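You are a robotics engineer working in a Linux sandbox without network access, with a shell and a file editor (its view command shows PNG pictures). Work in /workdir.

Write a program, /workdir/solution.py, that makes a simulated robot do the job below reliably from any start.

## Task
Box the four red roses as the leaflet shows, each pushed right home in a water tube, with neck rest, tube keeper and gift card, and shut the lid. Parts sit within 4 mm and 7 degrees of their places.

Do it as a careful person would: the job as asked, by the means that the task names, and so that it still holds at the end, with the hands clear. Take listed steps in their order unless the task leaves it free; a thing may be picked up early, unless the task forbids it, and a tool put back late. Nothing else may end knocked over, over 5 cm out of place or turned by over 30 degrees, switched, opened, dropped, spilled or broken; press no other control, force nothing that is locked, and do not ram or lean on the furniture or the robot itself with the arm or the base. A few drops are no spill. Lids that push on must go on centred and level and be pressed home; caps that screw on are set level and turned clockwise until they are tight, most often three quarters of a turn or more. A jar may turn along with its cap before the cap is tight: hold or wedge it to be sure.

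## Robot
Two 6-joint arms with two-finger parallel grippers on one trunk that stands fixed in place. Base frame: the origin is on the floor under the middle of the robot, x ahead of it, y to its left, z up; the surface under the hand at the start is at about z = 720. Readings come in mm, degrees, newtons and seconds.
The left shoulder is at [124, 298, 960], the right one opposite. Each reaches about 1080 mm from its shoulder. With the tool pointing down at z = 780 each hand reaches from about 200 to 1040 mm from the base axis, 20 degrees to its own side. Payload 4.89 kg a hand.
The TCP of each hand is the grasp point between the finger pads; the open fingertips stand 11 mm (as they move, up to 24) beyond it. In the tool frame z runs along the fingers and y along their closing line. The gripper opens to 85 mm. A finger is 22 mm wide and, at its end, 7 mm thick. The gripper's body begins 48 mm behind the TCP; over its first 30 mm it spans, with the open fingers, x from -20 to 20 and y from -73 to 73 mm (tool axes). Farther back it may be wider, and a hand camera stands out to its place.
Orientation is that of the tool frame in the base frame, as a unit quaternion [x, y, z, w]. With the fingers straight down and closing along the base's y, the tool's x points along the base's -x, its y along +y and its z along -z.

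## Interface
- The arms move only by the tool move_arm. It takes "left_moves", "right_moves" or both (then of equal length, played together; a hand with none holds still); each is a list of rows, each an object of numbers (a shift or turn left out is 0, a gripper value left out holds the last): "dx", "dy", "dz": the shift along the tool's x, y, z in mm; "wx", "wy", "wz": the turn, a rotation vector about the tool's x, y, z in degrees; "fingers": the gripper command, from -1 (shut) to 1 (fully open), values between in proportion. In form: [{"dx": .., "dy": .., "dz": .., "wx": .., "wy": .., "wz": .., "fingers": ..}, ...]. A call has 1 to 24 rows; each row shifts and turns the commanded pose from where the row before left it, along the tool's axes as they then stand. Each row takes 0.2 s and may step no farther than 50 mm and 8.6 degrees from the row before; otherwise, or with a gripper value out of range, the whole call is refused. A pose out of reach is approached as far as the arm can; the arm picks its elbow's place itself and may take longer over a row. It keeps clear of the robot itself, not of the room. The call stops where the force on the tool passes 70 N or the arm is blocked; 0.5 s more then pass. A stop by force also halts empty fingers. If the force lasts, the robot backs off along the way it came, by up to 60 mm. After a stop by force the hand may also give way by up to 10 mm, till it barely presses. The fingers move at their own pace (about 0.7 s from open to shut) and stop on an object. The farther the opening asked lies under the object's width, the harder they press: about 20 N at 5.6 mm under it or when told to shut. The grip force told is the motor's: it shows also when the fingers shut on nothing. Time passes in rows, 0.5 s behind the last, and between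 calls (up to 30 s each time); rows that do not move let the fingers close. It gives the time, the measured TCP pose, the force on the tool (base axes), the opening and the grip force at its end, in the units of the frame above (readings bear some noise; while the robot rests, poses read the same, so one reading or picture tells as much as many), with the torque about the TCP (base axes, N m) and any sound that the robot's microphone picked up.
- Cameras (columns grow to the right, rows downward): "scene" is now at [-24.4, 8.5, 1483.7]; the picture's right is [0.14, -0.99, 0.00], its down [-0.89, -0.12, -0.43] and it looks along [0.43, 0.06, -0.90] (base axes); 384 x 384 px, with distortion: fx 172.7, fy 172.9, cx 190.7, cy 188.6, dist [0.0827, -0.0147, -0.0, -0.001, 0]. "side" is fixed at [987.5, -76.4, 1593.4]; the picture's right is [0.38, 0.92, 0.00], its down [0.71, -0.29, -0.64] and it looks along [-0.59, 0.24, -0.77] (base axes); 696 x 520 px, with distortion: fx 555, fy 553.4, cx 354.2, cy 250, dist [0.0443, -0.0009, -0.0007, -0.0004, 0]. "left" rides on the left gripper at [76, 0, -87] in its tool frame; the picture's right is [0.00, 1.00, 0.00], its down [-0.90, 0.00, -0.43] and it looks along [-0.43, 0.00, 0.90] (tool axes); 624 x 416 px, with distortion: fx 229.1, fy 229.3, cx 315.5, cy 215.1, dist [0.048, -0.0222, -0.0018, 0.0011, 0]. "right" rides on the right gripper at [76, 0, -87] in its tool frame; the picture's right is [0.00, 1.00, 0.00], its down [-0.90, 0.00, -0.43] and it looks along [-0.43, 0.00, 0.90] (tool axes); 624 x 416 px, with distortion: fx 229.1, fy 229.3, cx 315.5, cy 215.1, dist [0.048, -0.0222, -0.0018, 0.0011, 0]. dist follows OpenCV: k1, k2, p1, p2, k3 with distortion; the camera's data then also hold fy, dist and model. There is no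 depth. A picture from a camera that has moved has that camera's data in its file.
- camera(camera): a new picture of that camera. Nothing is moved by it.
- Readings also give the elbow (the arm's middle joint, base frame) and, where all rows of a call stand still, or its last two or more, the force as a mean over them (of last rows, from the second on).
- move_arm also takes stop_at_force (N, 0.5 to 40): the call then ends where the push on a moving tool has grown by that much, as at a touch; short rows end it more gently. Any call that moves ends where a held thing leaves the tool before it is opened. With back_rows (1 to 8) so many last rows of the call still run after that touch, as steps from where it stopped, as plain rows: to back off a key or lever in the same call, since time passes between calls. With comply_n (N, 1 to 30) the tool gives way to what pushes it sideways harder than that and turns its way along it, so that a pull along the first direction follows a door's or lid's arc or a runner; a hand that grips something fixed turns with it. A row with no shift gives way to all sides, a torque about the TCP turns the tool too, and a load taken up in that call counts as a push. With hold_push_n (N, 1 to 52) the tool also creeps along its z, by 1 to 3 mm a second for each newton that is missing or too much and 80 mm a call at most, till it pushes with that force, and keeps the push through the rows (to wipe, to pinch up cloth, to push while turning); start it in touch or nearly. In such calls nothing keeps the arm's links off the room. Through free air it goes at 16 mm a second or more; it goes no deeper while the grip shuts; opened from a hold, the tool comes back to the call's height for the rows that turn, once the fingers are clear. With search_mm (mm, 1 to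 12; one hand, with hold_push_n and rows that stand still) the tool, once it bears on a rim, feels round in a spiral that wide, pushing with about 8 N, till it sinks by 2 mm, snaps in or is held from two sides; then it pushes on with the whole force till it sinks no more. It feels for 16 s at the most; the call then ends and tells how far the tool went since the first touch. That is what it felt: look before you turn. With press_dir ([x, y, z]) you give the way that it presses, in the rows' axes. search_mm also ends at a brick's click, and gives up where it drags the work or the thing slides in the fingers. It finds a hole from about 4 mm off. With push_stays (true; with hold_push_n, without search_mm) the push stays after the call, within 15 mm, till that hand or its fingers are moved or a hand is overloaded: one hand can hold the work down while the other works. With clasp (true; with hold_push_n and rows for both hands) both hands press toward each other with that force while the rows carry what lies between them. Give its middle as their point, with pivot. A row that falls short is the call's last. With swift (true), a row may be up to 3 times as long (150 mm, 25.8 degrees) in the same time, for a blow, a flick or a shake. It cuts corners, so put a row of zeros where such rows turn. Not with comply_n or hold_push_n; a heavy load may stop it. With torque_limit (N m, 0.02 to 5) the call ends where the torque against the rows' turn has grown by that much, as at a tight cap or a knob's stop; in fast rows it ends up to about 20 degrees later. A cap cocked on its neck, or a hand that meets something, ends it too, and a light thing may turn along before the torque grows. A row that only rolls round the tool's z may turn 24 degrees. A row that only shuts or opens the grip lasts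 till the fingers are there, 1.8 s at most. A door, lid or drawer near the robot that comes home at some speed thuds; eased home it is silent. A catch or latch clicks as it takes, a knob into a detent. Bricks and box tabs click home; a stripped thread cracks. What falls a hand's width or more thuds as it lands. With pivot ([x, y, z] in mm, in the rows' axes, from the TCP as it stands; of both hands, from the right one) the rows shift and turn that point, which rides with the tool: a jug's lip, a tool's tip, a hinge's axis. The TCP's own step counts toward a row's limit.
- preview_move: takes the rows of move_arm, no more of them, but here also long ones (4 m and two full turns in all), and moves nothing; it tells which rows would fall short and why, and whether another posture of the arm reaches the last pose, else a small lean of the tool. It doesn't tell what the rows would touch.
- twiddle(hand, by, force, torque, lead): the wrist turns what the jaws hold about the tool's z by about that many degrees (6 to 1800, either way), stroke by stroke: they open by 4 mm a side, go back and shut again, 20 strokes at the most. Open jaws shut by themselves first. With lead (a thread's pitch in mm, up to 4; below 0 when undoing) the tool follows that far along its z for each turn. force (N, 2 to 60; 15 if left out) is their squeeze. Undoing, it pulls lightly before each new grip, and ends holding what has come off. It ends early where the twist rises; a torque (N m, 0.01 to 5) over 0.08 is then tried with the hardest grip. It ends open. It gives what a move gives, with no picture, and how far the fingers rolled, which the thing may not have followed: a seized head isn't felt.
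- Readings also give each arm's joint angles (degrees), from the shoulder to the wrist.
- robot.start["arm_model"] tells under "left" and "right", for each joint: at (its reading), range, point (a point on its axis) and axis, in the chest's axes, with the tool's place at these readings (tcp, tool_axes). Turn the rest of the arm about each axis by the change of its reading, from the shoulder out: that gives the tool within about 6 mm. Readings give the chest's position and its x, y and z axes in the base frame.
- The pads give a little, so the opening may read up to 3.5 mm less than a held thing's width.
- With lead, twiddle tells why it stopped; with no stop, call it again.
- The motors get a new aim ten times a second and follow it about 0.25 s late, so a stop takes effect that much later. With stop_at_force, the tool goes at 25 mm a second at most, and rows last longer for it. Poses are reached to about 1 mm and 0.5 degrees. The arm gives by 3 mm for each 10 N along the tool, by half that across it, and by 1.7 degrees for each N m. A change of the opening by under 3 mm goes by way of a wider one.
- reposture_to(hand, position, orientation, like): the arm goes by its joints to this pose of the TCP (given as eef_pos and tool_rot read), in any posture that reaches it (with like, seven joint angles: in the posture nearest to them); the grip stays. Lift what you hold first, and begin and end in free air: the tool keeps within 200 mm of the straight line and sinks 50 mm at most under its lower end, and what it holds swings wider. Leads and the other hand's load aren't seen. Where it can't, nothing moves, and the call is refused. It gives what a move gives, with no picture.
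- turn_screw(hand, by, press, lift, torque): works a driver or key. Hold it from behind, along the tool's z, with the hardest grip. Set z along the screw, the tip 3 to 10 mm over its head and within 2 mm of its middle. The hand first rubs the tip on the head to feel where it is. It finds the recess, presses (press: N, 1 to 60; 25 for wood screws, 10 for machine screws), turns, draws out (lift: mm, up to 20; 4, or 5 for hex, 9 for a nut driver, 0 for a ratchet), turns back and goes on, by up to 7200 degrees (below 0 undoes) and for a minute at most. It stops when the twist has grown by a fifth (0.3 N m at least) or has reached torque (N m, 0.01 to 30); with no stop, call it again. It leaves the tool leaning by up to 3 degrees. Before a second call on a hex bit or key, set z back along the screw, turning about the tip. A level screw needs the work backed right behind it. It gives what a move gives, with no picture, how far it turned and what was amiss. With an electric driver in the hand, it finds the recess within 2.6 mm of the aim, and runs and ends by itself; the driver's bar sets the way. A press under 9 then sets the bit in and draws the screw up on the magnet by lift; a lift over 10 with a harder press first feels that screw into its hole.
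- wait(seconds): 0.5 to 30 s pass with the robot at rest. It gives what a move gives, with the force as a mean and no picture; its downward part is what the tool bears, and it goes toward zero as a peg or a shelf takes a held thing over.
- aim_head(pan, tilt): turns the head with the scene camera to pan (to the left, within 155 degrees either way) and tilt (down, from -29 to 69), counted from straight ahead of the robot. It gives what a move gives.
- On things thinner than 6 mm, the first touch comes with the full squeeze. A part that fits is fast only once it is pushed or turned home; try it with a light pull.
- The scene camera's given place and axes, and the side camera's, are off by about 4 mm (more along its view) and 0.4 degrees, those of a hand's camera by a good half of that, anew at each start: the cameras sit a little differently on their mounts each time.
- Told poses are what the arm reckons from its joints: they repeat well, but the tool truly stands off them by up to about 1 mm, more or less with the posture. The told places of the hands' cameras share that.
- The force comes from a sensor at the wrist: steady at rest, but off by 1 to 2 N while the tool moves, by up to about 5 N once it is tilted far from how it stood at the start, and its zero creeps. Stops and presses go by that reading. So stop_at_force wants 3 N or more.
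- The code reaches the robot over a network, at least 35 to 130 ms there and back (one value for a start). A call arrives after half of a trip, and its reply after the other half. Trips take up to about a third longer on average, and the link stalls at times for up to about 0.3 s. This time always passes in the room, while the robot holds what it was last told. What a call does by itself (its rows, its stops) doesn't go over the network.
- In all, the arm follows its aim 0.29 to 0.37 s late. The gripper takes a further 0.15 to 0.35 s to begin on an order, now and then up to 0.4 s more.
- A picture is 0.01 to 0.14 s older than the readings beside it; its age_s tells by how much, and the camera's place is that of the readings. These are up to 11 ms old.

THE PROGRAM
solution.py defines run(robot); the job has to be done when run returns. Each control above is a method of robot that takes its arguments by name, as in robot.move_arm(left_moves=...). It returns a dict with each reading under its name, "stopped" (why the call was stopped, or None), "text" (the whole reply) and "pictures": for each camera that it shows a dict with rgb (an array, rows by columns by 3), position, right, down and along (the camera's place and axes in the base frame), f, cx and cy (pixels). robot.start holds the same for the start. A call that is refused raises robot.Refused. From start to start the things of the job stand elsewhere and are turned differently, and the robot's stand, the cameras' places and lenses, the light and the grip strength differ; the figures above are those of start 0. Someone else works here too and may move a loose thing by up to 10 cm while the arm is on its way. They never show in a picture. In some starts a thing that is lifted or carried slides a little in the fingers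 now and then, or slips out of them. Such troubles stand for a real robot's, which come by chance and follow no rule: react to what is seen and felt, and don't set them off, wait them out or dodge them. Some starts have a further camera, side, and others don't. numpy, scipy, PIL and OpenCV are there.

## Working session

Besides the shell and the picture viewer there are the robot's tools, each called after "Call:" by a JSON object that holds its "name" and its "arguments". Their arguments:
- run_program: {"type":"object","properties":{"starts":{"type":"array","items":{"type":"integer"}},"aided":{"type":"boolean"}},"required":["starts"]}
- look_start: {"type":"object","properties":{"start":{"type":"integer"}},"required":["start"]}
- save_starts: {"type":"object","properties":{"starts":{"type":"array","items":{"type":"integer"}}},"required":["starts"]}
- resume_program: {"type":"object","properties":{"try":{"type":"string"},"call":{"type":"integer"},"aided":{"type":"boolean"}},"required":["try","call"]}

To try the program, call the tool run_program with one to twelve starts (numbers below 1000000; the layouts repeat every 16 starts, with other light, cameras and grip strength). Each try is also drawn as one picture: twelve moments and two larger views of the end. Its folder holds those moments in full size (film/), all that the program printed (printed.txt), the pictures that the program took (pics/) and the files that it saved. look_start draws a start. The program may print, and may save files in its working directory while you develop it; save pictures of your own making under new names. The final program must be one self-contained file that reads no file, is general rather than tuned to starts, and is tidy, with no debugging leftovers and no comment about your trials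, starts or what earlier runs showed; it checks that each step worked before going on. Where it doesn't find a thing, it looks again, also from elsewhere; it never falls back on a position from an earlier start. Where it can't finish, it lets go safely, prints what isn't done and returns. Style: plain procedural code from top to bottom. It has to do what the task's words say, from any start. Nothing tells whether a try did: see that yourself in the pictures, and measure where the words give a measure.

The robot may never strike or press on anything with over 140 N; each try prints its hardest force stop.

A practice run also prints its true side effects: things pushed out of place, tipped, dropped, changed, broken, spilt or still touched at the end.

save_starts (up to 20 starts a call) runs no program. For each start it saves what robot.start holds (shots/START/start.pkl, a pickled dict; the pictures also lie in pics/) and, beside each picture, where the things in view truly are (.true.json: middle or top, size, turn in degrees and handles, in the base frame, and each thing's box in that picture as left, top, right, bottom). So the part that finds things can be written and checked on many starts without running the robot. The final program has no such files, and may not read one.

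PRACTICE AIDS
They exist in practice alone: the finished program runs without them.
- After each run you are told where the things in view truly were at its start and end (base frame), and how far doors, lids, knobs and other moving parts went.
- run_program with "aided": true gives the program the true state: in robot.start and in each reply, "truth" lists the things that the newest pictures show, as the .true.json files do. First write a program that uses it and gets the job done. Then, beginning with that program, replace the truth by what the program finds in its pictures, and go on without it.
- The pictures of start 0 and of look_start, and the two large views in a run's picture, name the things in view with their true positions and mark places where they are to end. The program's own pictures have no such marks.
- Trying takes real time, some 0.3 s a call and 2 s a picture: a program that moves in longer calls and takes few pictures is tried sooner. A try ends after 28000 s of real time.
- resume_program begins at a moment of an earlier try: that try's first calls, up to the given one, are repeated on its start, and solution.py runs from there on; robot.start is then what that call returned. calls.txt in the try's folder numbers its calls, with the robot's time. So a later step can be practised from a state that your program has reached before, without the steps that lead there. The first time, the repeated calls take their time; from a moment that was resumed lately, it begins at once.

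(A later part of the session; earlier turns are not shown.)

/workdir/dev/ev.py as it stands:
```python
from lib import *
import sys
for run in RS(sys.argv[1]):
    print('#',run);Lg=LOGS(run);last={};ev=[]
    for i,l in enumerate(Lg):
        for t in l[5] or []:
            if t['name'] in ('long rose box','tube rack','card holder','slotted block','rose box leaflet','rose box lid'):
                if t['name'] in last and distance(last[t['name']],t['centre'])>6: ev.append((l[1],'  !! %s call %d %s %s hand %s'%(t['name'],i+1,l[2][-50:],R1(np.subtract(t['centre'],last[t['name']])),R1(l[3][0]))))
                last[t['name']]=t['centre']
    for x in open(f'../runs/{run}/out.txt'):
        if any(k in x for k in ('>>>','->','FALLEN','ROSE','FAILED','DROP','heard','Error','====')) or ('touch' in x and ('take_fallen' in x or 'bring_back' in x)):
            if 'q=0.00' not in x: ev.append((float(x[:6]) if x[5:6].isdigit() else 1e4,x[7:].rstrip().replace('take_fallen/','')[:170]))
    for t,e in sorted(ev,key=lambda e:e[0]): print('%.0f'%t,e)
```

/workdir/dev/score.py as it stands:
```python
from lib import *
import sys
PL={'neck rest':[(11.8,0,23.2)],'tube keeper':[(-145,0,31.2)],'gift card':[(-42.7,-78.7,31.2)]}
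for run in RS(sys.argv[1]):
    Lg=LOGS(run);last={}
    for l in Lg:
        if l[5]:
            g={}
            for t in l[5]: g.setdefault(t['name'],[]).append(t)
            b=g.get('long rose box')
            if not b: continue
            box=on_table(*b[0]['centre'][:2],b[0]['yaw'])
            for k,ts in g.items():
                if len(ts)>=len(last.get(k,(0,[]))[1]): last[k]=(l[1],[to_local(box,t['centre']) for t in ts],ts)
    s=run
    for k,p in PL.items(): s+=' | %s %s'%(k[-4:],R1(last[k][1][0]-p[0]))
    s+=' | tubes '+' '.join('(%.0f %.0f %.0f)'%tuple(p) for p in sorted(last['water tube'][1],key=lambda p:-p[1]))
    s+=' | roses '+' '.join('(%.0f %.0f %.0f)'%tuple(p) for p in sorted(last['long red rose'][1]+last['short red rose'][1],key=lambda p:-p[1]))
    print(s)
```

Call:
{"name": "run_program", "arguments": {"starts": [56,57,58,59,60,61,62,63,64,65,66,67], "aided": true}}

```text
start 56: the program ran to its end; ended at 775 s after 531 calls; force stops 0; side effects: none; picture: runs/035_start56/film.png
truly, at the start (base frame, mm): long rose box middle [486.0, 22.0, 752.0], turned -91.0 degrees; neck rest middle [309.0, 150.0, 745.0], turned -76.0 degrees; tube keeper middle [343.0, 159.0, 753.0], turned -76.0 degrees; gift card middle [287.0, -98.0, 753.0], turned -96.0 degrees; water tube middle [394.0, 264.0, 758.0], turned -133.0 degrees; water tube middle [479.0, 269.0, 766.0], turned -84.0 degrees; water tube middle [525.0, 274.0, 766.0], turned -84.0 degrees; water tube middle [570.0, 278.0, 766.0], turned -84.0 degrees; long red rose middle [432.0, -214.0, 733.0], turned 0.0 degrees; short red rose middle [397.0, -257.0, 734.0], turned 0.0 degrees; long red rose middle [432.0, -300.0, 733.0], turned 0.0 degrees;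 short red rose middle [396.0, -343.0, 734.0], turned 0.0 degrees; rose box lid middle [603.0, 19.0, 863.0], turned to 112.0 degrees (shut 0.0, open 112.0); tube rack middle [502.0, 271.0, 738.0], turned -84.0 degrees; rose box leaflet middle [735.0, 25.0, 853.0], turned -88.0 degrees; satin reel middle [930.0, 255.0, 733.0], turned 180.0 degrees
truly, at the end (base frame, mm): long rose box middle [484.0, 21.0, 752.0], turned -91.0 degrees; neck rest middle [484.0, 10.0, 743.0], turned 179.0 degrees; tube keeper middle [487.0, 166.0, 751.0], turned 179.0 degrees; gift card middle [405.0, 66.0, 751.0], turned -91.0 degrees; water tube middle [538.0, 159.0, 750.0], turned 179.0 degrees; water tube middle [505.0, 159.0, 752.0], turned 179.0 degrees; water tube middle [469.0, 161.0, 750.0], turned 179.0 degrees; water tube middle [437.0, 161.0, 752.0], turned 179.0 degrees; long red rose middle [432.0, 21.0, 750.0], turned 174.0 degrees; short red rose middle [467.0, 55.0, 750.0], turned -1.0 degrees; long red rose middle [502.0, 19.0, 750.0], turned 26.0 degrees; short red rose middle [536.0, 54.0, 750.0], turned -1.0 degrees; rose box lid middle [483.0, 21.0, 786.0], turned to -0.0 degrees (shut 0.0, open 112.0); slotted block middle [326.0, 154.0, 729.0], turned -76.0 degrees; card holder middle [289.0, -98.0, 728.0], turned -96.0 degrees; tube rack middle [500.0, 271.0, 738.0], turned -84.0 degrees
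truly, parts that move: rose box lid turns from 0 (shut) to 112 (open) degrees: 112 at the start, -0 to 112 on the way, -0 at the end
413 rose 4: it slipped out of the fingers.
515 rose 4: it has slid in the fingers.
775 The roses are boxed and the lid is shut.

start 57: the program ran to its end; ended at 1099 s after 739 calls; force stops 0; side effects: none; picture: runs/035_start57/film.png
truly, at the start (base frame, mm): long rose box middle [446.0, 21.0, 752.0], turned -94.0 degrees; neck rest middle [252.0, 192.0, 745.0], turned -91.0 degrees; tube keeper middle [288.0, 192.0, 753.0], turned -91.0 degrees; gift card middle [246.0, -77.0, 753.0], turned -108.0 degrees; water tube middle [351.0, 257.0, 766.0], turned -85.0 degrees; water tube middle [397.0, 261.0, 766.0], turned -85.0 degrees; water tube middle [443.0, 265.0, 766.0], turned -85.0 degrees; water tube middle [528.0, 250.0, 758.0], turned -158.0 degrees; long red rose middle [382.0, -214.0, 733.0], turned 0.0 degrees; short red rose middle [347.0, -257.0, 734.0], turned 0.0 degrees; long red rose middle [382.0, -300.0, 733.0], turned 0.0 degrees; short red rose middle [346.0, -343.0, 734.0], turned 0.0 degrees; rose box lid middle [563.0, 12.0, 863.0], turned to 112.0 degrees (shut 0.0, open 112.0); tube rack middle [420.0, 263.0, 738.0], turned -85.0 degrees; slotted block middle [270.0, 192.0, 729.0], turned -91.0 degrees; rose box leaflet middle [697.0, -58.0, 853.0], turned -87.0 degrees
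truly, at the end (base frame, mm): long rose box middle [446.0, 21.0, 752.0], turned -95.0 degrees; neck rest middle [445.0, 9.0, 743.0], turned 175.0 degrees; tube keeper middle [459.0, 166.0, 751.0], turned 175.0 degrees; gift card middle [371.0, 71.0, 751.0], turned -95.0 degrees; water tube middle [509.0, 155.0, 750.0], turned 175.0 degrees; water tube middle [475.0, 158.0, 752.0], turned 175.0 degrees; water tube middle [441.0, 162.0, 750.0], turned 175.0 degrees; water tube middle [407.0, 162.0, 752.0], turned -7.0 degrees; long red rose middle [394.0, 22.0, 750.0], turned 172.0 degrees; short red rose middle [431.0, 57.0, 750.0], turned 2.0 degrees; long red rose middle [462.0, 18.0, 750.0], turned 48.0 degrees; short red rose middle [500.0, 50.0, 750.0], turned -5.0 degrees; rose box lid middle [445.0, 21.0, 786.0], turned to -0.0 degrees (shut 0.0, open 112.0); card holder middle [249.0, -78.0, 728.0], turned -108.0 degrees; slotted block middle [271.0, 192.0, 729.0], turned -92.0 degrees; tube rack middle [419.0, 263.0, 738.0], turned -85.0 degrees
truly, parts that move: rose box lid turns from 0 (shut) to 112 (open) degrees: 112 at the start, -0 to 112 on the way, -0 at the end
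193 rose 1: it has slid in the fingers.
394 rose 2: it has slid in the fingers.
509 rose 2: it has slid in the fingers.
613 rose 2: it slipped out of the fingers.
688 rose 2: it slipped out of the fingers.
1099 The roses are boxed and the lid is shut.

start 58: the program ran to its end; ended at 843 s after 575 calls; force stops 0; side effects: none; picture: runs/035_start58/film.png
truly, at the start (base frame, mm): long rose box middle [571.0, 23.0, 752.0], turned -92.0 degrees; neck rest middle [394.0, 115.0, 745.0], turned -84.0 degrees; tube keeper middle [429.0, 119.0, 753.0], turned -84.0 degrees; gift card middle [314.0, -95.0, 753.0], turned -87.0 degrees; water tube middle [431.0, 257.0, 766.0], turned -83.0 degrees; water tube middle [477.0, 263.0, 766.0], turned -83.0 degrees; water tube middle [522.0, 268.0, 766.0], turned -83.0 degrees; water tube middle [568.0, 274.0, 766.0], turned -83.0 degrees; long red rose middle [482.0, -214.0, 733.0], turned 0.0 degrees; short red rose middle [447.0, -257.0, 734.0], turned 0.0 degrees; long red rose middle [482.0, -300.0, 733.0], turned 0.0 degrees; short red rose middle [446.0, -343.0, 734.0], turned 0.0 degrees; rose box lid middle [688.0, 18.0, 863.0], turned to 112.0 degrees (shut 0.0, open 112.0); tube rack middle [499.0, 266.0, 738.0], turned -83.0 degrees; rose box leaflet middle [796.0, 10.0, 853.0], turned -96.0 degrees; slotted block middle [411.0, 117.0, 729.0], turned -84.0 degrees
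truly, at the end (base frame, mm): long rose box middle [571.0, 23.0, 752.0], turned -92.0 degrees; neck rest middle [571.0, 11.0, 743.0], turned 178.0 degrees; tube keeper middle [576.0, 168.0, 751.0], turned 178.0 degrees; gift card middle [493.0, 67.0, 751.0], turned -93.0 degrees; water tube middle [628.0, 158.0, 750.0], turned 178.0 degrees; water tube middle [593.0, 160.0, 752.0], turned 179.0 degrees; water tube middle [558.0, 161.0, 750.0], turned 179.0 degrees; water tube middle [526.0, 161.0, 752.0], turned 179.0 degrees; long red rose middle [521.0, 21.0, 750.0], turned 174.0 degrees; short red rose middle [556.0, 55.0, 750.0], turned -1.0 degrees; long red rose middle [589.0, 19.0, 750.0], turned 32.0 degrees; short red rose middle [624.0, 52.0, 750.0], turned -1.0 degrees; rose box lid middle [570.0, 23.0, 786.0], turned to -0.0 degrees (shut 0.0, open 112.0); slotted block middle [411.0, 117.0, 729.0], turned -84.0 degrees; card holder middle [317.0, -95.0, 728.0], turned -86.0 degrees; tube rack middle [496.0, 262.0, 738.0], turned -83.0 degrees
truly, parts that move: rose box lid turns from 0 (shut) to 112 (open) degrees: 112 at the start, -0 to 112 on the way, -0 at the end
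202 rose 1: it has slid in the fingers.
485 rose 3: it has slid in the fingers.
843 The roses are boxed and the lid is shut.

start 59: the program ran to its end; ended at 609 s after 401 calls; force stops 0; side effects: none; picture: runs/035_start59/film.png
truly, at the start (base frame, mm): long rose box middle [510.0, 18.0, 752.0], turned -90.0 degrees; neck rest middle [337.0, 132.0, 745.0], turned -96.0 degrees; tube keeper middle [373.0, 128.0, 753.0], turned -96.0 degrees; gift card middle [339.0, -116.0, 753.0], turned -117.0 degrees; water tube middle [426.0, 265.0, 766.0], turned -94.0 degrees; water tube middle [472.0, 262.0, 766.0], turned -94.0 degrees; water tube middle [518.0, 259.0, 766.0], turned -94.0 degrees; water tube middle [563.0, 255.0, 766.0], turned -94.0 degrees; long red rose middle [482.0, -214.0, 733.0], turned 0.0 degrees; short red rose middle [447.0, -257.0, 734.0], turned 0.0 degrees; long red rose middle [482.0, -300.0, 733.0], turned 0.0 degrees; short red rose middle [446.0, -343.0, 734.0], turned 0.0 degrees; rose box lid middle [627.0, 18.0, 863.0], turned to 112.0 degrees (shut 0.0, open 112.0); tube rack middle [495.0, 260.0, 738.0], turned -94.0 degrees; rose box leaflet middle [754.0, 73.0, 853.0], turned -86.0 degrees; slotted block middle [355.0, 130.0, 729.0], turned -96.0 degrees
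truly, at the end (base frame, mm): long rose box middle [509.0, 18.0, 752.0], turned -90.0 degrees; neck rest middle [510.0, 6.0, 743.0], turned 180.0 degrees; tube keeper middle [509.0, 163.0, 751.0], turned 180.0 degrees; gift card middle [431.0, 60.0, 751.0], turned -90.0 degrees; water tube middle [561.0, 156.0, 750.0], turned 180.0 degrees; water tube middle [526.0, 157.0, 752.0], turned -180.0 degrees; water tube middle [493.0, 156.0, 750.0], turned 180.0 degrees; water tube middle [459.0, 157.0, 752.0], turned -180.0 degrees; long red rose middle [458.0, 16.0, 750.0], turned 177.0 degrees; short red rose middle [493.0, 51.0, 750.0], turned 176.0 degrees; long red rose middle [526.0, 17.0, 750.0], turned 29.0 degrees; short red rose middle [560.0, 50.0, 750.0], turned 0.0 degrees; rose box lid middle [508.0, 18.0, 786.0], turned to -0.0 degrees (shut 0.0, open 112.0); slotted block middle [355.0, 130.0, 729.0], turned -96.0 degrees; card holder middle [341.0, -117.0, 728.0], turned -117.0 degrees; tube rack middle [495.0, 261.0, 738.0], turned -94.0 degrees
truly, parts that move: rose box lid turns from 0 (shut) to 112 (open) degrees: 112 at the start, -0 to 112 on the way, -0 at the end
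609 The roses are boxed and the lid is shut.

start 60: the program ran to its end; ended at 824 s after 602 calls; force stops 0; side effects: none; picture: runs/035_start60/film.png
truly, at the start (base frame, mm): long rose box middle [405.0, 67.0, 752.0], turned -94.0 degrees; neck rest middle [208.0, 168.0, 745.0], turned -94.0 degrees; tube keeper middle [243.0, 165.0, 753.0], turned -94.0 degrees; gift card middle [243.0, -12.0, 753.0], turned -122.0 degrees; water tube middle [299.0, 307.0, 766.0], turned -89.0 degrees; water tube middle [345.0, 308.0, 766.0], turned -89.0 degrees; water tube middle [391.0, 309.0, 766.0], turned -89.0 degrees; water tube middle [437.0, 309.0, 766.0], turned -89.0 degrees; long red rose middle [382.0, -164.0, 733.0], turned 0.0 degrees; short red rose middle [347.0, -207.0, 734.0], turned 0.0 degrees; long red rose middle [382.0, -250.0, 733.0], turned 0.0 degrees; short red rose middle [347.0, -293.0, 734.0], turned 0.0 degrees; rose box lid middle [522.0, 59.0, 863.0], turned to 112.0 degrees (shut 0.0, open 112.0); tube rack middle [368.0, 308.0, 738.0], turned -89.0 degrees; rose box leaflet middle [705.0, 74.0, 853.0], turned -95.0 degrees; slotted block middle [225.0, 166.0, 729.0], turned -94.0 degrees
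truly, at the end (base frame, mm): long rose box middle [405.0, 68.0, 752.0], turned -94.0 degrees; neck rest middle [404.0, 56.0, 743.0], turned 176.0 degrees; tube keeper middle [416.0, 213.0, 751.0], turned 176.0 degrees; gift card middle [329.0, 117.0, 751.0], turned -93.0 degrees; water tube middle [465.0, 200.0, 750.0], turned 177.0 degrees; water tube middle [432.0, 205.0, 752.0], turned 176.0 degrees; water tube middle [398.0, 207.0, 750.0], turned 176.0 degrees; water tube middle [365.0, 207.0, 752.0], turned 176.0 degrees; long red rose middle [354.0, 67.0, 750.0], turned 172.0 degrees; short red rose middle [390.0, 102.0, 750.0], turned 166.0 degrees; long red rose middle [421.0, 65.0, 750.0], turned 19.0 degrees; short red rose middle [458.0, 95.0, 750.0], turned -3.0 degrees; rose box lid middle [404.0, 68.0, 786.0], turned to -0.0 degrees (shut 0.0, open 112.0); card holder middle [245.0, -13.0, 728.0], turned -122.0 degrees; slotted block middle [229.0, 166.0, 729.0], turned -94.0 degrees; tube rack middle [369.0, 308.0, 738.0], turned -89.0 degrees
truly, parts that move: rose box lid turns from 0 (shut) to 112 (open) degrees: 112 at the start, -0 to 112 on the way, -0 at the end
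202 rose 1: it has slid in the fingers.
312 rose 1: it has slid in the fingers.
824 The roses are boxed and the lid is shut.

start 61: the program ran to its end; ended at 570 s after 392 calls; force stops 0; side effects: none; picture: runs/035_start61/film.png
truly, at the start (base frame, mm): long rose box middle [421.0, -31.0, 752.0], turned -87.0 degrees; neck rest middle [251.0, 66.0, 745.0], turned -93.0 degrees; tube keeper middle [287.0, 64.0, 753.0], turned -93.0 degrees; gift card middle [246.0, -168.0, 753.0], turned -112.0 degrees; water tube middle [372.0, 229.0, 766.0], turned -95.0 degrees; water tube middle [418.0, 225.0, 766.0], turned -95.0 degrees; water tube middle [464.0, 221.0, 766.0], turned -95.0 degrees; water tube middle [510.0, 217.0, 766.0], turned -95.0 degrees; long red rose middle [332.0, -264.0, 733.0], turned 0.0 degrees; short red rose middle [297.0, -307.0, 734.0], turned 0.0 degrees; long red rose middle [332.0, -350.0, 733.0], turned 0.0 degrees; short red rose middle [297.0, -393.0, 734.0], turned 0.0 degrees; rose box lid middle [538.0, -24.0, 863.0], turned to 112.0 degrees (shut 0.0, open 112.0); rose box leaflet middle [652.0, -132.0, 853.0], turned -86.0 degrees; satin reel middle [818.0, 115.0, 733.0], turned -180.0 degrees; satin reel middle [830.0, 205.0, 733.0], turned -180.0 degrees
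truly, at the end (base frame, mm): long rose box middle [420.0, -30.0, 752.0], turned -87.0 degrees; neck rest middle [419.0, -43.0, 743.0], turned -177.0 degrees; tube keeper middle [412.0, 115.0, 751.0], turned -177.0 degrees; gift card middle [339.0, 9.0, 751.0], turned -88.0 degrees; water tube middle [464.0, 110.0, 750.0], turned -178.0 degrees; water tube middle [429.0, 108.0, 752.0], turned -177.0 degrees; water tube middle [396.0, 107.0, 750.0], turned -178.0 degrees; water tube middle [362.0, 107.0, 752.0], turned -177.0 degrees; long red rose middle [367.0, -34.0, 750.0], turned 179.0 degrees; short red rose middle [400.0, 2.0, 750.0], turned 47.0 degrees; long red rose middle [435.0, -32.0, 750.0], turned 36.0 degrees; short red rose middle [468.0, 5.0, 750.0], turned 2.0 degrees; rose box lid middle [419.0, -31.0, 786.0], turned to -0.0 degrees (shut 0.0, open 112.0); slotted block middle [269.0, 65.0, 729.0], turned -93.0 degrees; card holder middle [248.0, -169.0, 728.0], turned -112.0 degrees; tube rack middle [441.0, 224.0, 738.0], turned -95.0 degrees
truly, parts that move: rose box lid turns from 0 (shut) to 112 (open) degrees: 112 at the start, -0 to 112 on the way, -0 at the end
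570 The roses are boxed and the lid is shut.

start 62: the program ran to its end; ended at 884 s after 608 calls; force stops 0; side effects: none; picture: runs/035_start62/film.png
truly, at the start (base frame, mm): long rose box middle [477.0, -23.0, 752.0], turned -91.0 degrees; neck rest middle [266.0, 17.0, 745.0], turned -94.0 degrees; tube keeper middle [302.0, 15.0, 753.0], turned -94.0 degrees; gift card middle [335.0, -131.0, 753.0], turned -83.0 degrees; water tube middle [330.0, 232.0, 758.0], turned 166.0 degrees; water tube middle [442.0, 219.0, 766.0], turned -92.0 degrees; water tube middle [488.0, 218.0, 766.0], turned -92.0 degrees; water tube middle [533.0, 217.0, 766.0], turned -92.0 degrees; long red rose middle [432.0, -264.0, 733.0], turned 0.0 degrees; short red rose middle [397.0, -307.0, 734.0], turned 0.0 degrees; long red rose middle [432.0, -350.0, 733.0], turned 0.0 degrees; short red rose middle [396.0, -393.0, 734.0], turned 0.0 degrees; rose box lid middle [595.0, -25.0, 863.0], turned to 112.0 degrees (shut 0.0, open 112.0); rose box leaflet middle [748.0, -93.0, 853.0], turned -95.0 degrees; tube rack middle [465.0, 219.0, 738.0], turned -92.0 degrees; card holder middle [338.0, -130.0, 728.0], turned -83.0 degrees
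truly, at the end (base frame, mm): long rose box middle [477.0, -23.0, 752.0], turned -91.0 degrees; neck rest middle [476.0, -35.0, 743.0], turned 179.0 degrees; tube keeper middle [480.0, 122.0, 751.0], turned 179.0 degrees; gift card middle [400.0, 21.0, 751.0], turned -91.0 degrees; water tube middle [530.0, 115.0, 750.0], turned -1.0 degrees; water tube middle [497.0, 115.0, 752.0], turned 179.0 degrees; water tube middle [463.0, 117.0, 750.0], turned 179.0 degrees; water tube middle [429.0, 118.0, 752.0], turned 179.0 degrees; long red rose middle [425.0, -22.0, 750.0], turned 174.0 degrees; short red rose middle [461.0, 11.0, 750.0], turned 23.0 degrees; long red rose middle [493.0, -25.0, 750.0], turned 25.0 degrees; short red rose middle [528.0, 9.0, 750.0], turned -1.0 degrees; rose box lid middle [476.0, -23.0, 786.0], turned to -0.0 degrees (shut 0.0, open 112.0); slotted block middle [284.0, 16.0, 729.0], turned -94.0 degrees; card holder middle [336.0, -131.0, 728.0], turned -83.0 degrees; tube rack middle [466.0, 221.0, 738.0], turned -92.0 degrees
truly, parts that move: rose box lid turns from 0 (shut) to 112 (open) degrees: 112 at the start, -0 to 112 on the way, -0 at the end
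194 rose 1: it has slid in the fingers.
385 rose 2: it has slid in the fingers.
486 rose 2: it slipped out of the fingers.
884 The roses are boxed and the lid is shut.

start 63: the program ran to its end; ended at 895 s after 622 calls; force stops 0; side effects: none; picture: runs/035_start63/film.png
truly, at the start (base frame, mm): long rose box middle [514.0, 27.0, 752.0], turned -91.0 degrees; neck rest middle [337.0, 168.0, 745.0], turned -68.0 degrees; tube keeper middle [371.0, 181.0, 753.0], turned -68.0 degrees; gift card middle [312.0, -94.0, 753.0], turned -97.0 degrees; water tube middle [467.0, 280.0, 766.0], turned -91.0 degrees; water tube middle [513.0, 279.0, 766.0], turned -91.0 degrees; water tube middle [559.0, 278.0, 766.0], turned -91.0 degrees; water tube middle [605.0, 278.0, 766.0], turned -91.0 degrees; long red rose middle [482.0, -214.0, 733.0], turned 0.0 degrees; short red rose middle [447.0, -257.0, 734.0], turned 0.0 degrees; long red rose middle [482.0, -300.0, 733.0], turned 0.0 degrees; short red rose middle [446.0, -343.0, 734.0], turned 0.0 degrees; rose box lid middle [632.0, 25.0, 863.0], turned to 112.0 degrees (shut 0.0, open 112.0); tube rack middle [536.0, 279.0, 738.0], turned -91.0 degrees; rose box leaflet middle [783.0, -60.0, 853.0], turned -90.0 degrees; slotted block middle [354.0, 175.0, 729.0], turned -68.0 degrees
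truly, at the end (base frame, mm): long rose box middle [513.0, 27.0, 752.0], turned -91.0 degrees; neck rest middle [513.0, 14.0, 743.0], turned 179.0 degrees; tube keeper middle [516.0, 172.0, 751.0], turned 179.0 degrees; gift card middle [436.0, 71.0, 751.0], turned -92.0 degrees; water tube middle [568.0, 164.0, 750.0], turned 179.0 degrees; water tube middle [533.0, 165.0, 752.0], turned 179.0 degrees; water tube middle [500.0, 166.0, 750.0], turned 179.0 degrees; water tube middle [466.0, 167.0, 752.0], turned 179.0 degrees; long red rose middle [463.0, 27.0, 750.0], turned 176.0 degrees; short red rose middle [498.0, 61.0, 750.0], turned 124.0 degrees; long red rose middle [531.0, 25.0, 750.0], turned 23.0 degrees; short red rose middle [566.0, 59.0, 750.0], turned -1.0 degrees; rose box lid middle [512.0, 27.0, 786.0], turned to -0.0 degrees (shut 0.0, open 112.0); card holder middle [327.0, -96.0, 728.0], turned -97.0 degrees; slotted block middle [354.0, 175.0, 729.0], turned -68.0 degrees; tube rack middle [537.0, 279.0, 738.0], turned -91.0 degrees
truly, parts that move: rose box lid turns from 0 (shut) to 112 (open) degrees: 112 at the start, -0 to 112 on the way, -0 at the end
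54 gift card: it slipped out of the fingers.
171 gift card: it has moved.
646 rose 4: it has slid in the fingers.
895 The roses are boxed and the lid is shut.

start 64: the program ran to its end; ended at 648 s after 467 calls; force stops 0; side effects: none; picture: runs/035_start64/film.png
truly, at the start (base frame, mm): long rose box middle [368.0, 111.0, 752.0], turned -91.0 degrees; neck rest middle [187.0, 182.0, 745.0], turned -99.0 degrees; tube keeper middle [222.0, 177.0, 753.0], turned -99.0 degrees; gift card middle [182.0, 23.0, 753.0], turned -81.0 degrees; water tube middle [264.0, 358.0, 766.0], turned -83.0 degrees; water tube middle [310.0, 363.0, 766.0], turned -83.0 degrees; water tube middle [356.0, 368.0, 766.0], turned -83.0 degrees; water tube middle [401.0, 373.0, 766.0], turned -83.0 degrees; long red rose middle [332.0, -114.0, 733.0], turned 0.0 degrees; short red rose middle [297.0, -157.0, 734.0], turned 0.0 degrees; long red rose middle [332.0, -200.0, 733.0], turned 0.0 degrees; short red rose middle [297.0, -243.0, 734.0], turned 0.0 degrees; tube rack middle [333.0, 366.0, 738.0], turned -83.0 degrees; rose box lid middle [486.0, 109.0, 863.0], turned to 112.0 degrees (shut 0.0, open 112.0); satin reel middle [830.0, 355.0, 733.0], turned -180.0 degrees; rose box leaflet middle [638.0, 80.0, 853.0], turned -95.0 degrees
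truly, at the end (base frame, mm): long rose box middle [368.0, 111.0, 752.0], turned -91.0 degrees; neck rest middle [368.0, 99.0, 743.0], turned 178.0 degrees; tube keeper middle [372.0, 256.0, 751.0], turned 179.0 degrees; gift card middle [290.0, 155.0, 751.0], turned -91.0 degrees; water tube middle [422.0, 248.0, 750.0], turned 179.0 degrees; water tube middle [388.0, 249.0, 752.0], turned 179.0 degrees; water tube middle [355.0, 249.0, 750.0], turned 179.0 degrees; water tube middle [321.0, 250.0, 752.0], turned 179.0 degrees; long red rose middle [317.0, 110.0, 750.0], turned 174.0 degrees; short red rose middle [352.0, 144.0, 750.0], turned 12.0 degrees; long red rose middle [385.0, 109.0, 750.0], turned 79.0 degrees; short red rose middle [420.0, 143.0, 750.0], turned -1.0 degrees; rose box lid middle [367.0, 111.0, 786.0], turned to -0.0 degrees (shut 0.0, open 112.0); slotted block middle [230.0, 177.0, 729.0], turned -98.0 degrees; card holder middle [208.0, 23.0, 728.0], turned -81.0 degrees; tube rack middle [331.0, 364.0, 738.0], turned -83.0 degrees
truly, parts that move: rose box lid turns from 0 (shut) to 112 (open) degrees: 112 at the start, -0 to 112 on the way, -0 at the end
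648 The roses are boxed and the lid is shut.

start 65: the program ran to its end; ended at 619 s after 423 calls; force stops 0; side effects: none; picture: runs/035_start65/film.png
truly, at the start (base frame, mm): long rose box middle [374.0, -19.0, 752.0], turned -91.0 degrees; neck rest middle [205.0, 29.0, 745.0], turned -78.0 degrees; tube keeper middle [240.0, 37.0, 753.0], turned -78.0 degrees; gift card middle [225.0, -107.0, 753.0], turned -112.0 degrees; water tube middle [258.0, 212.0, 766.0], turned -85.0 degrees; water tube middle [303.0, 217.0, 766.0], turned -85.0 degrees; water tube middle [349.0, 221.0, 766.0], turned -85.0 degrees; water tube middle [395.0, 225.0, 766.0], turned -85.0 degrees; long red rose middle [332.0, -264.0, 733.0], turned 0.0 degrees; short red rose middle [297.0, -307.0, 734.0], turned 0.0 degrees; long red rose middle [332.0, -350.0, 733.0], turned 0.0 degrees; short red rose middle [296.0, -393.0, 734.0], turned 0.0 degrees; rose box lid middle [491.0, -21.0, 863.0], turned to 112.0 degrees (shut 0.0, open 112.0); tube rack middle [326.0, 219.0, 738.0], turned -85.0 degrees; rose box leaflet middle [627.0, -140.0, 853.0], turned -88.0 degrees; satin reel middle [818.0, 115.0, 733.0], turned 180.0 degrees
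truly, at the end (base frame, mm): long rose box middle [373.0, -19.0, 752.0], turned -91.0 degrees; neck rest middle [374.0, -32.0, 743.0], turned 179.0 degrees; tube keeper middle [376.0, 126.0, 751.0], turned 179.0 degrees; gift card middle [296.0, 24.0, 751.0], turned -91.0 degrees; water tube middle [427.0, 118.0, 750.0], turned 179.0 degrees; water tube middle [394.0, 119.0, 752.0], turned 179.0 degrees; water tube middle [358.0, 119.0, 750.0], turned 180.0 degrees; water tube middle [324.0, 118.0, 752.0], turned 180.0 degrees; long red rose middle [323.0, -22.0, 750.0], turned 175.0 degrees; short red rose middle [358.0, 13.0, 750.0], turned 0.0 degrees; long red rose middle [392.0, -22.0, 750.0], turned 25.0 degrees; short red rose middle [425.0, 12.0, 750.0], turned -1.0 degrees; rose box lid middle [372.0, -19.0, 786.0], turned to -0.0 degrees (shut 0.0, open 112.0); slotted block middle [229.0, 34.0, 729.0], turned -77.0 degrees; card holder middle [228.0, -108.0, 728.0], turned -111.0 degrees; tube rack middle [326.0, 219.0, 738.0], turned -85.0 degrees
truly, parts that move: rose box lid turns from 0 (shut) to 112 (open) degrees: 112 at the start, -0 to 112 on the way, -0 at the end
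619 The roses are boxed and the lid is shut.

start 66: the program ran to its end; ended at 576 s after 405 calls; force stops 0; side effects: none; picture: runs/035_start66/film.png
truly, at the start (base frame, mm): long rose box middle [528.0, 11.0, 752.0], turned -88.0 degrees; neck rest middle [324.0, 166.0, 745.0], turned -101.0 degrees; tube keeper middle [359.0, 159.0, 753.0], turned -101.0 degrees; gift card middle [318.0, -49.0, 753.0], turned -96.0 degrees; water tube middle [443.0, 270.0, 766.0], turned -98.0 degrees; water tube middle [488.0, 264.0, 766.0], turned -98.0 degrees; water tube middle [534.0, 257.0, 766.0], turned -98.0 degrees; water tube middle [580.0, 251.0, 766.0], turned -98.0 degrees; long red rose middle [482.0, -214.0, 733.0], turned 0.0 degrees; short red rose middle [447.0, -257.0, 734.0], turned 0.0 degrees; long red rose middle [482.0, -300.0, 733.0], turned 0.0 degrees; short red rose middle [446.0, -343.0, 734.0], turned 0.0 degrees; tube rack middle [511.0, 260.0, 738.0], turned -98.0 degrees; rose box leaflet middle [793.0, -121.0, 853.0], turned -92.0 degrees; rose box lid middle [646.0, 15.0, 863.0], turned to 112.0 degrees (shut 0.0, open 112.0); slotted block middle [341.0, 163.0, 729.0], turned -101.0 degrees
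truly, at the end (base frame, mm): long rose box middle [527.0, 11.0, 752.0], turned -88.0 degrees; neck rest middle [528.0, -1.0, 743.0], turned -178.0 degrees; tube keeper middle [522.0, 157.0, 751.0], turned -178.0 degrees; gift card middle [447.0, 51.0, 751.0], turned -88.0 degrees; water tube middle [573.0, 150.0, 750.0], turned -178.0 degrees; water tube middle [540.0, 150.0, 752.0], turned -177.0 degrees; water tube middle [505.0, 148.0, 750.0], turned -178.0 degrees; water tube middle [472.0, 147.0, 752.0], turned -177.0 degrees; long red rose middle [476.0, 7.0, 750.0], turned 179.0 degrees; short red rose middle [509.0, 43.0, 750.0], turned 4.0 degrees; long red rose middle [545.0, 9.0, 750.0], turned 36.0 degrees; short red rose middle [577.0, 45.0, 750.0], turned 2.0 degrees; rose box lid middle [526.0, 11.0, 786.0], turned to -0.0 degrees (shut 0.0, open 112.0); card holder middle [321.0, -50.0, 728.0], turned -96.0 degrees; slotted block middle [341.0, 163.0, 729.0], turned -101.0 degrees; tube rack middle [512.0, 261.0, 738.0], turned -98.0 degrees
truly, parts that move: rose box lid turns from 0 (shut) to 112 (open) degrees: 112 at the start, -0 to 112 on the way, -0 at the end
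576 The roses are boxed and the lid is shut.

start 67: the program ran to its end; ended at 573 s after 388 calls; force stops 0; side effects: none; picture: runs/035_start67/film.png
truly, at the start (base frame, mm): long rose box middle [394.0, 71.0, 752.0], turned -89.0 degrees; neck rest middle [220.0, 155.0, 745.0], turned -81.0 degrees; tube keeper middle [256.0, 161.0, 753.0], turned -81.0 degrees; gift card middle [258.0, -34.0, 753.0], turned -102.0 degrees; water tube middle [349.0, 307.0, 766.0], turned -85.0 degrees; water tube middle [395.0, 312.0, 766.0], turned -85.0 degrees; water tube middle [441.0, 316.0, 766.0], turned -85.0 degrees; water tube middle [486.0, 320.0, 766.0], turned -85.0 degrees; long red rose middle [382.0, -164.0, 733.0], turned 0.0 degrees; short red rose middle [347.0, -207.0, 734.0], turned 0.0 degrees; long red rose middle [382.0, -250.0, 733.0], turned 0.0 degrees; short red rose middle [347.0, -293.0, 734.0], turned 0.0 degrees; rose box lid middle [512.0, 72.0, 863.0], turned to 112.0 degrees (shut 0.0, open 112.0); rose box leaflet middle [715.0, 11.0, 853.0], turned -89.0 degrees; tube rack middle [418.0, 314.0, 738.0], turned -85.0 degrees; card holder middle [262.0, -35.0, 728.0], turned -102.0 degrees
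truly, at the end (base frame, mm): long rose box middle [394.0, 71.0, 752.0], turned -89.0 degrees; neck rest middle [395.0, 59.0, 743.0], turned -179.0 degrees; tube keeper middle [393.0, 216.0, 751.0], turned -179.0 degrees; gift card middle [316.0, 112.0, 751.0], turned -89.0 degrees; water tube middle [444.0, 209.0, 750.0], turned -179.0 degrees; water tube middle [410.0, 210.0, 752.0], turned -179.0 degrees; water tube middle [375.0, 209.0, 750.0], turned -179.0 degrees; water tube middle [342.0, 209.0, 752.0], turned -179.0 degrees; long red rose middle [344.0, 68.0, 750.0], turned 177.0 degrees; short red rose middle [377.0, 103.0, 750.0], turned 3.0 degrees; long red rose middle [411.0, 69.0, 750.0], turned 32.0 degrees; short red rose middle [446.0, 104.0, 750.0], turned 1.0 degrees; rose box lid middle [393.0, 71.0, 786.0], turned to -0.0 degrees (shut 0.0, open 112.0); slotted block middle [238.0, 158.0, 729.0], turned -81.0 degrees; card holder middle [262.0, -35.0, 728.0], turned -102.0 degrees; tube rack middle [418.0, 314.0, 738.0], turned -85.0 degrees
truly, parts that move: rose box lid turns from 0 (shut) to 112 (open) degrees: 112 at the start, -0 to 112 on the way, -0 at the end
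573 The roses are boxed and the lid is shut.
```

```bash
cd /workdir/dev && python score.py '035_*' && python ev.py '035_*' | grep -v "=====\|heard: snap\|Roses are" | cut -c1-200 | head -90
```

```text
035_start56 | rest -0.8 0.2 -0.2 | eper -0.0 0.5 -0.2 | card -0.9 -1.1 -0.2 | tubes (-139 52 30) (-138 19 32) (-140 -17 30) (-139 -49 32) | roses (-34 51 30) (2 18 30) (-34 -18 30) (1 -52 30)
035_start57 | rest 0.2 0.0 -0.2 | eper -0.6 0.3 -0.2 | card -0.6 -0.4 -0.2 | tubes (-139 51 30) (-139 17 32) (-140 -17 30) (-137 -51 32) | roses (-34 51 30) (2 16 30) (-35 -18 30) (4 -52 30)
035_start58 | rest 0.2 0.4 -0.2 | eper -0.1 -0.1 -0.2 | card 1.4 -0.8 -0.2 | tubes (-137 52 30) (-138 17 32) (-137 -18 30) (-136 -50 32) | roses (-31 52 30) (3 18 30) (-31 -16 30) (4 -50 30)
035_start59 | rest 0.2 1.0 -0.2 | eper 0.0 0.0 -0.2 | card 0.7 0.7 -0.2 | tubes (-138 52 30) (-139 17 32) (-138 -16 30) (-139 -50 32) | roses (-32 51 30) (1 17 30) (-33 -16 30) (2 -51 30)
035_start60 | rest 0.2 -0.2 -0.2 | eper -0.4 0.9 -0.2 | card -0.9 -0.5 -0.2 | tubes (-136 51 30) (-139 17 32) (-138 -17 30) (-136 -50 32) | roses (-31 51 30) (2 16 30) (-33 -17 30) (5 -51 30)
035_start61 | rest 1.1 -1.7 -0.2 | eper -0.2 -0.4 -0.2 | card -0.5 -0.1 -0.2 | tubes (-138 51 30) (-137 16 32) (-138 -17 30) (-140 -51 32) | roses (-32 50 30) (3 15 30) (-33 -18 30) (1 -53 30)
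035_start62 | rest 0.2 -0.8 -0.2 | eper -0.0 0.5 -0.2 | card 0.1 0.9 -0.2 | tubes (-139 51 30) (-138 18 32) (-140 -16 30) (-140 -50 32) | roses (-33 50 30) (2 16 30) (-34 -17 30) (-0 -52 30)
035_start63 | rest 1.2 0.2 -0.2 | eper -0.0 0.5 -0.2 | card 0.1 0.9 -0.2 | tubes (-138 53 30) (-138 18 32) (-139 -15 30) (-139 -49 32) | roses (-33 52 30) (2 18 30) (-34 -16 30) (1 -50 30)
035_start64 | rest 0.2 0.2 -0.2 | eper -0.0 1.5 -0.2 | card 0.1 -0.1 -0.2 | tubes (-138 52 30) (-138 18 32) (-138 -15 30) (-138 -49 32) | roses (-33 51 30) (2 17 30) (-33 -17 30) (2 -51 30)
035_start65 | rest 1.2 1.2 -0.2 | eper -0.0 0.5 -0.2 | card 1.1 1.0 -0.2 | tubes (-138 52 30) (-138 19 32) (-138 -17 30) (-136 -51 32) | roses (-32 51 30) (3 19 30) (-32 -16 30) (4 -50 30)
035_start66 | rest 0.2 0.6 -0.2 | eper -1.1 0.1 -0.2 | card -0.1 0.1 -0.2 | tubes (-137 51 30) (-138 18 32) (-138 -17 30) (-138 -50 32) | roses (-32 51 30) (3 18 30) (-33 -17 30) (2 -51 30)
035_start67 | rest 0.2 0.8 -0.2 | eper 0.0 1.5 -0.2 | card 0.3 1.4 -0.2 | tubes (-137 52 30) (-139 18 32) (-138 -17 30) (-139 -50 32) | roses (-32 53 30) (2 17 30) (-32 -16 30) (2 -50 30)
# 035_start56
412    heard: thud take_rose/move/move/play
413   MOVE FAILED take_rose 440.0 1.2 970.5 at 383.0 -176.8 947.4 None []
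413 >>> rose 4: it slipped out of the fingers.
446   ROSE 334.0 False tip 241.4 -196.1 2.6 head 239.4 111.4 20.1 yaw -1 | long  err 0.2 1.4 0.9
446   ROSE 264.0 True tip -166.2 49.6 34.7 head 71.6 53.6 27.0 yaw -90 | short err 0.4 -0.2 -0.4
446   ROSE 264.0 True tip -168.0 -18.0 34.0 head 69.9 -16.9 24.8 yaw -91 | short err 1.6 0.9 1.2
446   ROSE 334.0 True tip -168.3 17.6 37.0 head 139.4 18.7 23.0 yaw -91 | long  err 3.2 0.1 0.8
515 >>> rose 4: it has slid in the fingers.
563   ROSE 334.0 False tip 240.5 -197.5 3.1 head 241.9 109.9 22.2 yaw -2 | long  err -0.5 1.3 -0.4
563   ROSE 264.0 True tip -169.3 -17.7 32.9 head 68.6 -16.9 27.1 yaw -91 | short err 2.9 0.8 0.4
563   ROSE 264.0 True tip -166.8 50.1 33.9 head 71.2 52.8 29.1 yaw -91 | short err 0.9 -0.0 -1.2
563   ROSE 334.0 True tip -168.2 17.2 36.9 head 139.4 18.8 21.1 yaw -91 | long  err 3.1 0.3 1.8
750   !! rose box lid call 477 shut_lid/move/move/play -53.0 1.0 4.0 hand 525.5 19.8 978.2
751   !! rose box lid call 478 shut_lid/play -15.0 1.0 -5.0 hand 502.2 21.2 970.5
758   !! rose box lid call 479 shut_lid/move/move/play -46.0 1.0 -51.0 hand 401.1 22.8 858.3
765   !! rose box lid call 481 shut_lid/move/move/play -3.0 0.0 -16.0 hand 392.7 23.0 818.3
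775 >>> The roses are boxed and the lid is shut.
# 035_start57
193 >>> rose 1: it has slid in the fingers.
250   ROSE 334.0 False tip 339.3 -203.5 2.9 head 317.3 103.2 20.4 yaw -1 | long  err 0.3 2.5 0.6
250   ROSE 264.0 False tip 296.7 -207.0 2.0 head 278.7 29.4 22.9 yaw -1 | short err 0.3 1.7 0.4
250   ROSE 264.0 False tip 382.6 -200.3 2.8 head 366.6 36.3 22.4 yaw -1 | short err 1.1 2.0 0.2
250   ROSE 334.0 False tip 254.0 -210.5 1.3 head 229.8 95.8 23.2 yaw -0 | long  err -0.1 1.7 -0.2
394 >>> rose 2: it has slid in the fingers.
447   ROSE 334.0 False tip 340.3 -201.6 1.8 head 317.3 105.0 20.2 yaw -1 | long  err 0.5 1.7 1.2
447   ROSE 264.0 False tip 297.4 -203.9 2.3 head 277.8 32.4 22.9 yaw -1 | short err 0.0 1.1 0.3
447   ROSE 334.0 False tip 255.0 -207.3 1.9 head 228.5 98.8 24.2 yaw -0 | long  err -0.7 1.3 -1.0
447   ROSE 264.0 True tip -164.3 51.4 32.0 head 73.7 53.9 32.7 yaw -95 | short err -2.1 -1.6 -2.4
509 >>> rose 2: it has slid in the fingers.
558   ROSE 334.0 False tip 338.0 -200.9 2.9 head 317.9 105.7 24.0 yaw -2 | long  err -0.5 1.0 -1.3
558   ROSE 264.0 False tip 297.6 -203.7 2.4 head 277.5 32.5 23.7 yaw -0 | short err -0.2 1.1 -0.2
558   ROSE 334.0 False tip 255.3 -207.6 1.8 head 228.5 98.4 24.3 yaw -0 | long  err -0.4 1.4 -1.0
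558   ROSE 264.0 True tip -164.3 51.9 30.9 head 73.7 54.4 29.8 yaw -95 | short err -2.1 -2.2 -0.3
613   MOVE FAILED take_rose 313.7 -299.9 776.2 at 313.5 -299.9 776.3 None []
613 >>> rose 2: it slipped out of the fingers.
688   MOVE FAILED take_rose 330.6 -301.1 811.3 at 329.5 -301.4 811.6 None []
688 >>> rose 2: it slipped out of the fingers.
722   ROSE 334.0 False tip 337.2 -193.6 2.5 head 319.7 113.2 23.5 yaw -2 | long  err -0.6 0.6 -0.8
722   ROSE 264.0 False tip 298.4 -203.6 2.1 head 278.7 32.7 22.6 yaw -1 | short err -0.1 1.5 0.5
722   ROSE 334.0 False tip 255.6 -207.6 2.1 head 229.2 98.5 24.2 yaw -0 | long  err -0.2 1.3 -1.1
722   ROSE 264.0 True tip -164.0 51.9 31.8 head 74.0 53.0 34.0 yaw -95 | short err -1.8 -1.2 -3.0
1074   !! rose box lid call 656 shut_lid/move/move/play -53.0 4.0 4.0 hand 486.7 17.3 977.1
1075   !! rose box lid call 657 shut_lid/play -14.0 1.0 -5.0 hand 463.8 20.4 970.5
1082   !! rose box lid call 658 shut_lid/move/move/play -46.0 4.0 -51.0 hand 363.6 29.6 858.4
1089   !! rose box lid call 660 shut_lid/move/move/play -3.0 0.0 -16.0 hand 356.1 30.4 816.8
1099 >>> The roses are boxed and the lid is shut.
# 035_start58
202 >>> rose 1: it has slid in the fingers.
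254   ROSE 334.0 False tip 331.9 -243.2 3.4 head 321.2 64.1 21.0 yaw 0 | long  err -1.0 0.6 0.1
254   ROSE 334.0 False tip 246.2 -246.2 2.8 head 234.2 60.9 23.7 yaw 0 | long  err -0.9 0.1 -1.1
254   ROSE 264.0 False tip 289.3 -244.7 3.3 head 279.5 -7.8 23.5 yaw 0 | short err -0.8 0.1 -0.4
254   ROSE 264.0 False tip 375.4 -241.6 3.7 head 367.1 -4.4 21.0 yaw 0 | short err -2.1 1.1 0.8
485 >>> rose 3: it has slid in the fingers.
534   ROSE 264.0 False tip 287.8 -248.9 3.6 head 277.6 -12.0 23.7 yaw 1 | short err -1.3 0.2 -0.6
534   ROSE 334.0 False tip 243.2 -248.8 2.9 head 233.2 58.2 24.5 yaw 0 | long  err -1.7 -0.2 -1.5
534   ROSE 334.0 True tip -165.0 15.8 35.9 head 142.8 17.7 24.3 yaw -91 | long  err 0.3 0.8 0.4
534   ROSE 264.0 True tip -164.8 50.7 30.9 head 73.2 49.5 30.6 yaw -92 | short err 1.0 1.7 -0.7
817   !! rose box lid call 519 shut_lid/move/move/play -53.0 2.0 4.0 hand 611.1 21.4 977.5
819   !! rose box lid call 520 shut_lid/play -14.0 1.0 -5.0 hand 588.6 22.4 970.6
826   !! rose box lid call 521 shut_lid/move/move/play -47.0 2.0 -51.0 hand 487.5 25.7 858.7
833   !! rose box lid call 523 shut_lid/move/move/play -2.0 0.0 -16.0 hand 480.0 26.1 817.1
843 >>> The roses are boxed and the lid is shut.
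# 035_start59
583   !! rose box lid call 369 shut_lid/move/move/play -55.0 0.0 4.0 hand 548.1 18.3 976.7
584   !! rose box lid call 370 shut_lid/play -13.0 0.0 -5.0 hand 526.6 18.2 971.6
591   !! rose box lid call 371 shut_lid/move/move/play -47.0 0.0 -51.0 hand 425.4 19.2 858.0
598   !! rose box lid call 373 shut_lid/move/move/play -3.0 0.0 -16.0 hand 417.6 19.4 817.0
609 >>> The roses are boxed and the lid is shut.
# 035_start60
202 >>> rose 1: it has slid in the fingers.
249   ROSE 334.0 False tip 330.3 -166.3 2.7 head 309.4 140.3 22.9 yaw 0 | long  err -1.2 0.9 -0.6
249   ROSE 264.0 False tip 373.6 -165.8 3.6 head 358.8 70.9 22.9 yaw -0 | short err -1.6 0.9 -0.1
249   ROSE 264.0 False tip 287.4 -169.3 2.9 head 270.2 67.1 24.0 yaw 0 | short err -0.9 0.3 -0.5
249   ROSE 334.0 False tip 244.2 -172.2 3.2 head 223.7 134.5 22.7 yaw -0 | long  err -1.2 0.9 -0.7
312 >>> rose 1: it has slid in the fingers.
360   ROSE 334.0 False tip 330.3 -166.7 3.1 head 309.5 139.9 23.4 yaw -0 | long  err -0.8 1.0 -1.0
360   ROSE 264.0 False tip 373.5 -166.5 3.2 head 357.3 69.8 26.3 yaw 0 | short err -0.9 -0.0 -1.9
360   ROSE 264.0 False tip 287.3 -169.5 3.3 head 270.0 66.9 24.4 yaw 0 | short err -0.8 0.2 -0.9
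360   ROSE 334.0 False tip 244.4 -172.3 3.5 head 223.3 134.4 22.9 yaw 0 | long  err -1.1 0.7 -1.0
799   !! rose box lid call 541 shut_lid/move/move/play -54.0 4.0 4.0 hand 444.3 64.8 977.3
800   !! rose box lid call 542 shut_lid/play -13.0 1.0 -5.0 hand 422.4 66.0 971.7
807   !! rose box lid call 543 shut_lid/move/move/play -47.0 3.0 -51.0 hand 320.7 71.4 857.1
814   !! rose box lid call 545 shut_lid/move/move/play -3.0 1.0 -16.0 hand 313.0 73.6 816.5
824 >>> The roses are boxed and the lid is shut.
# 035_start61
545   !! rose box lid call 361 shut_lid/move/move/play -54.0 -3.0 4.0 hand 460.3 -28.4 977.5
546   !! rose box lid call 362 shut_lid/play -14.0 -1.0 -5.0 hand 436.3 -28.5 970.3
553   !! rose box lid call 363 shut_lid/move/move/play -46.0 -2.0 -51.0 hand 337.1 -33.7 858.4
559   !! rose box lid call 365 shut_lid/move/move/play -3.0 0.0 -17.0 hand 327.3 -33.1 817.2
```

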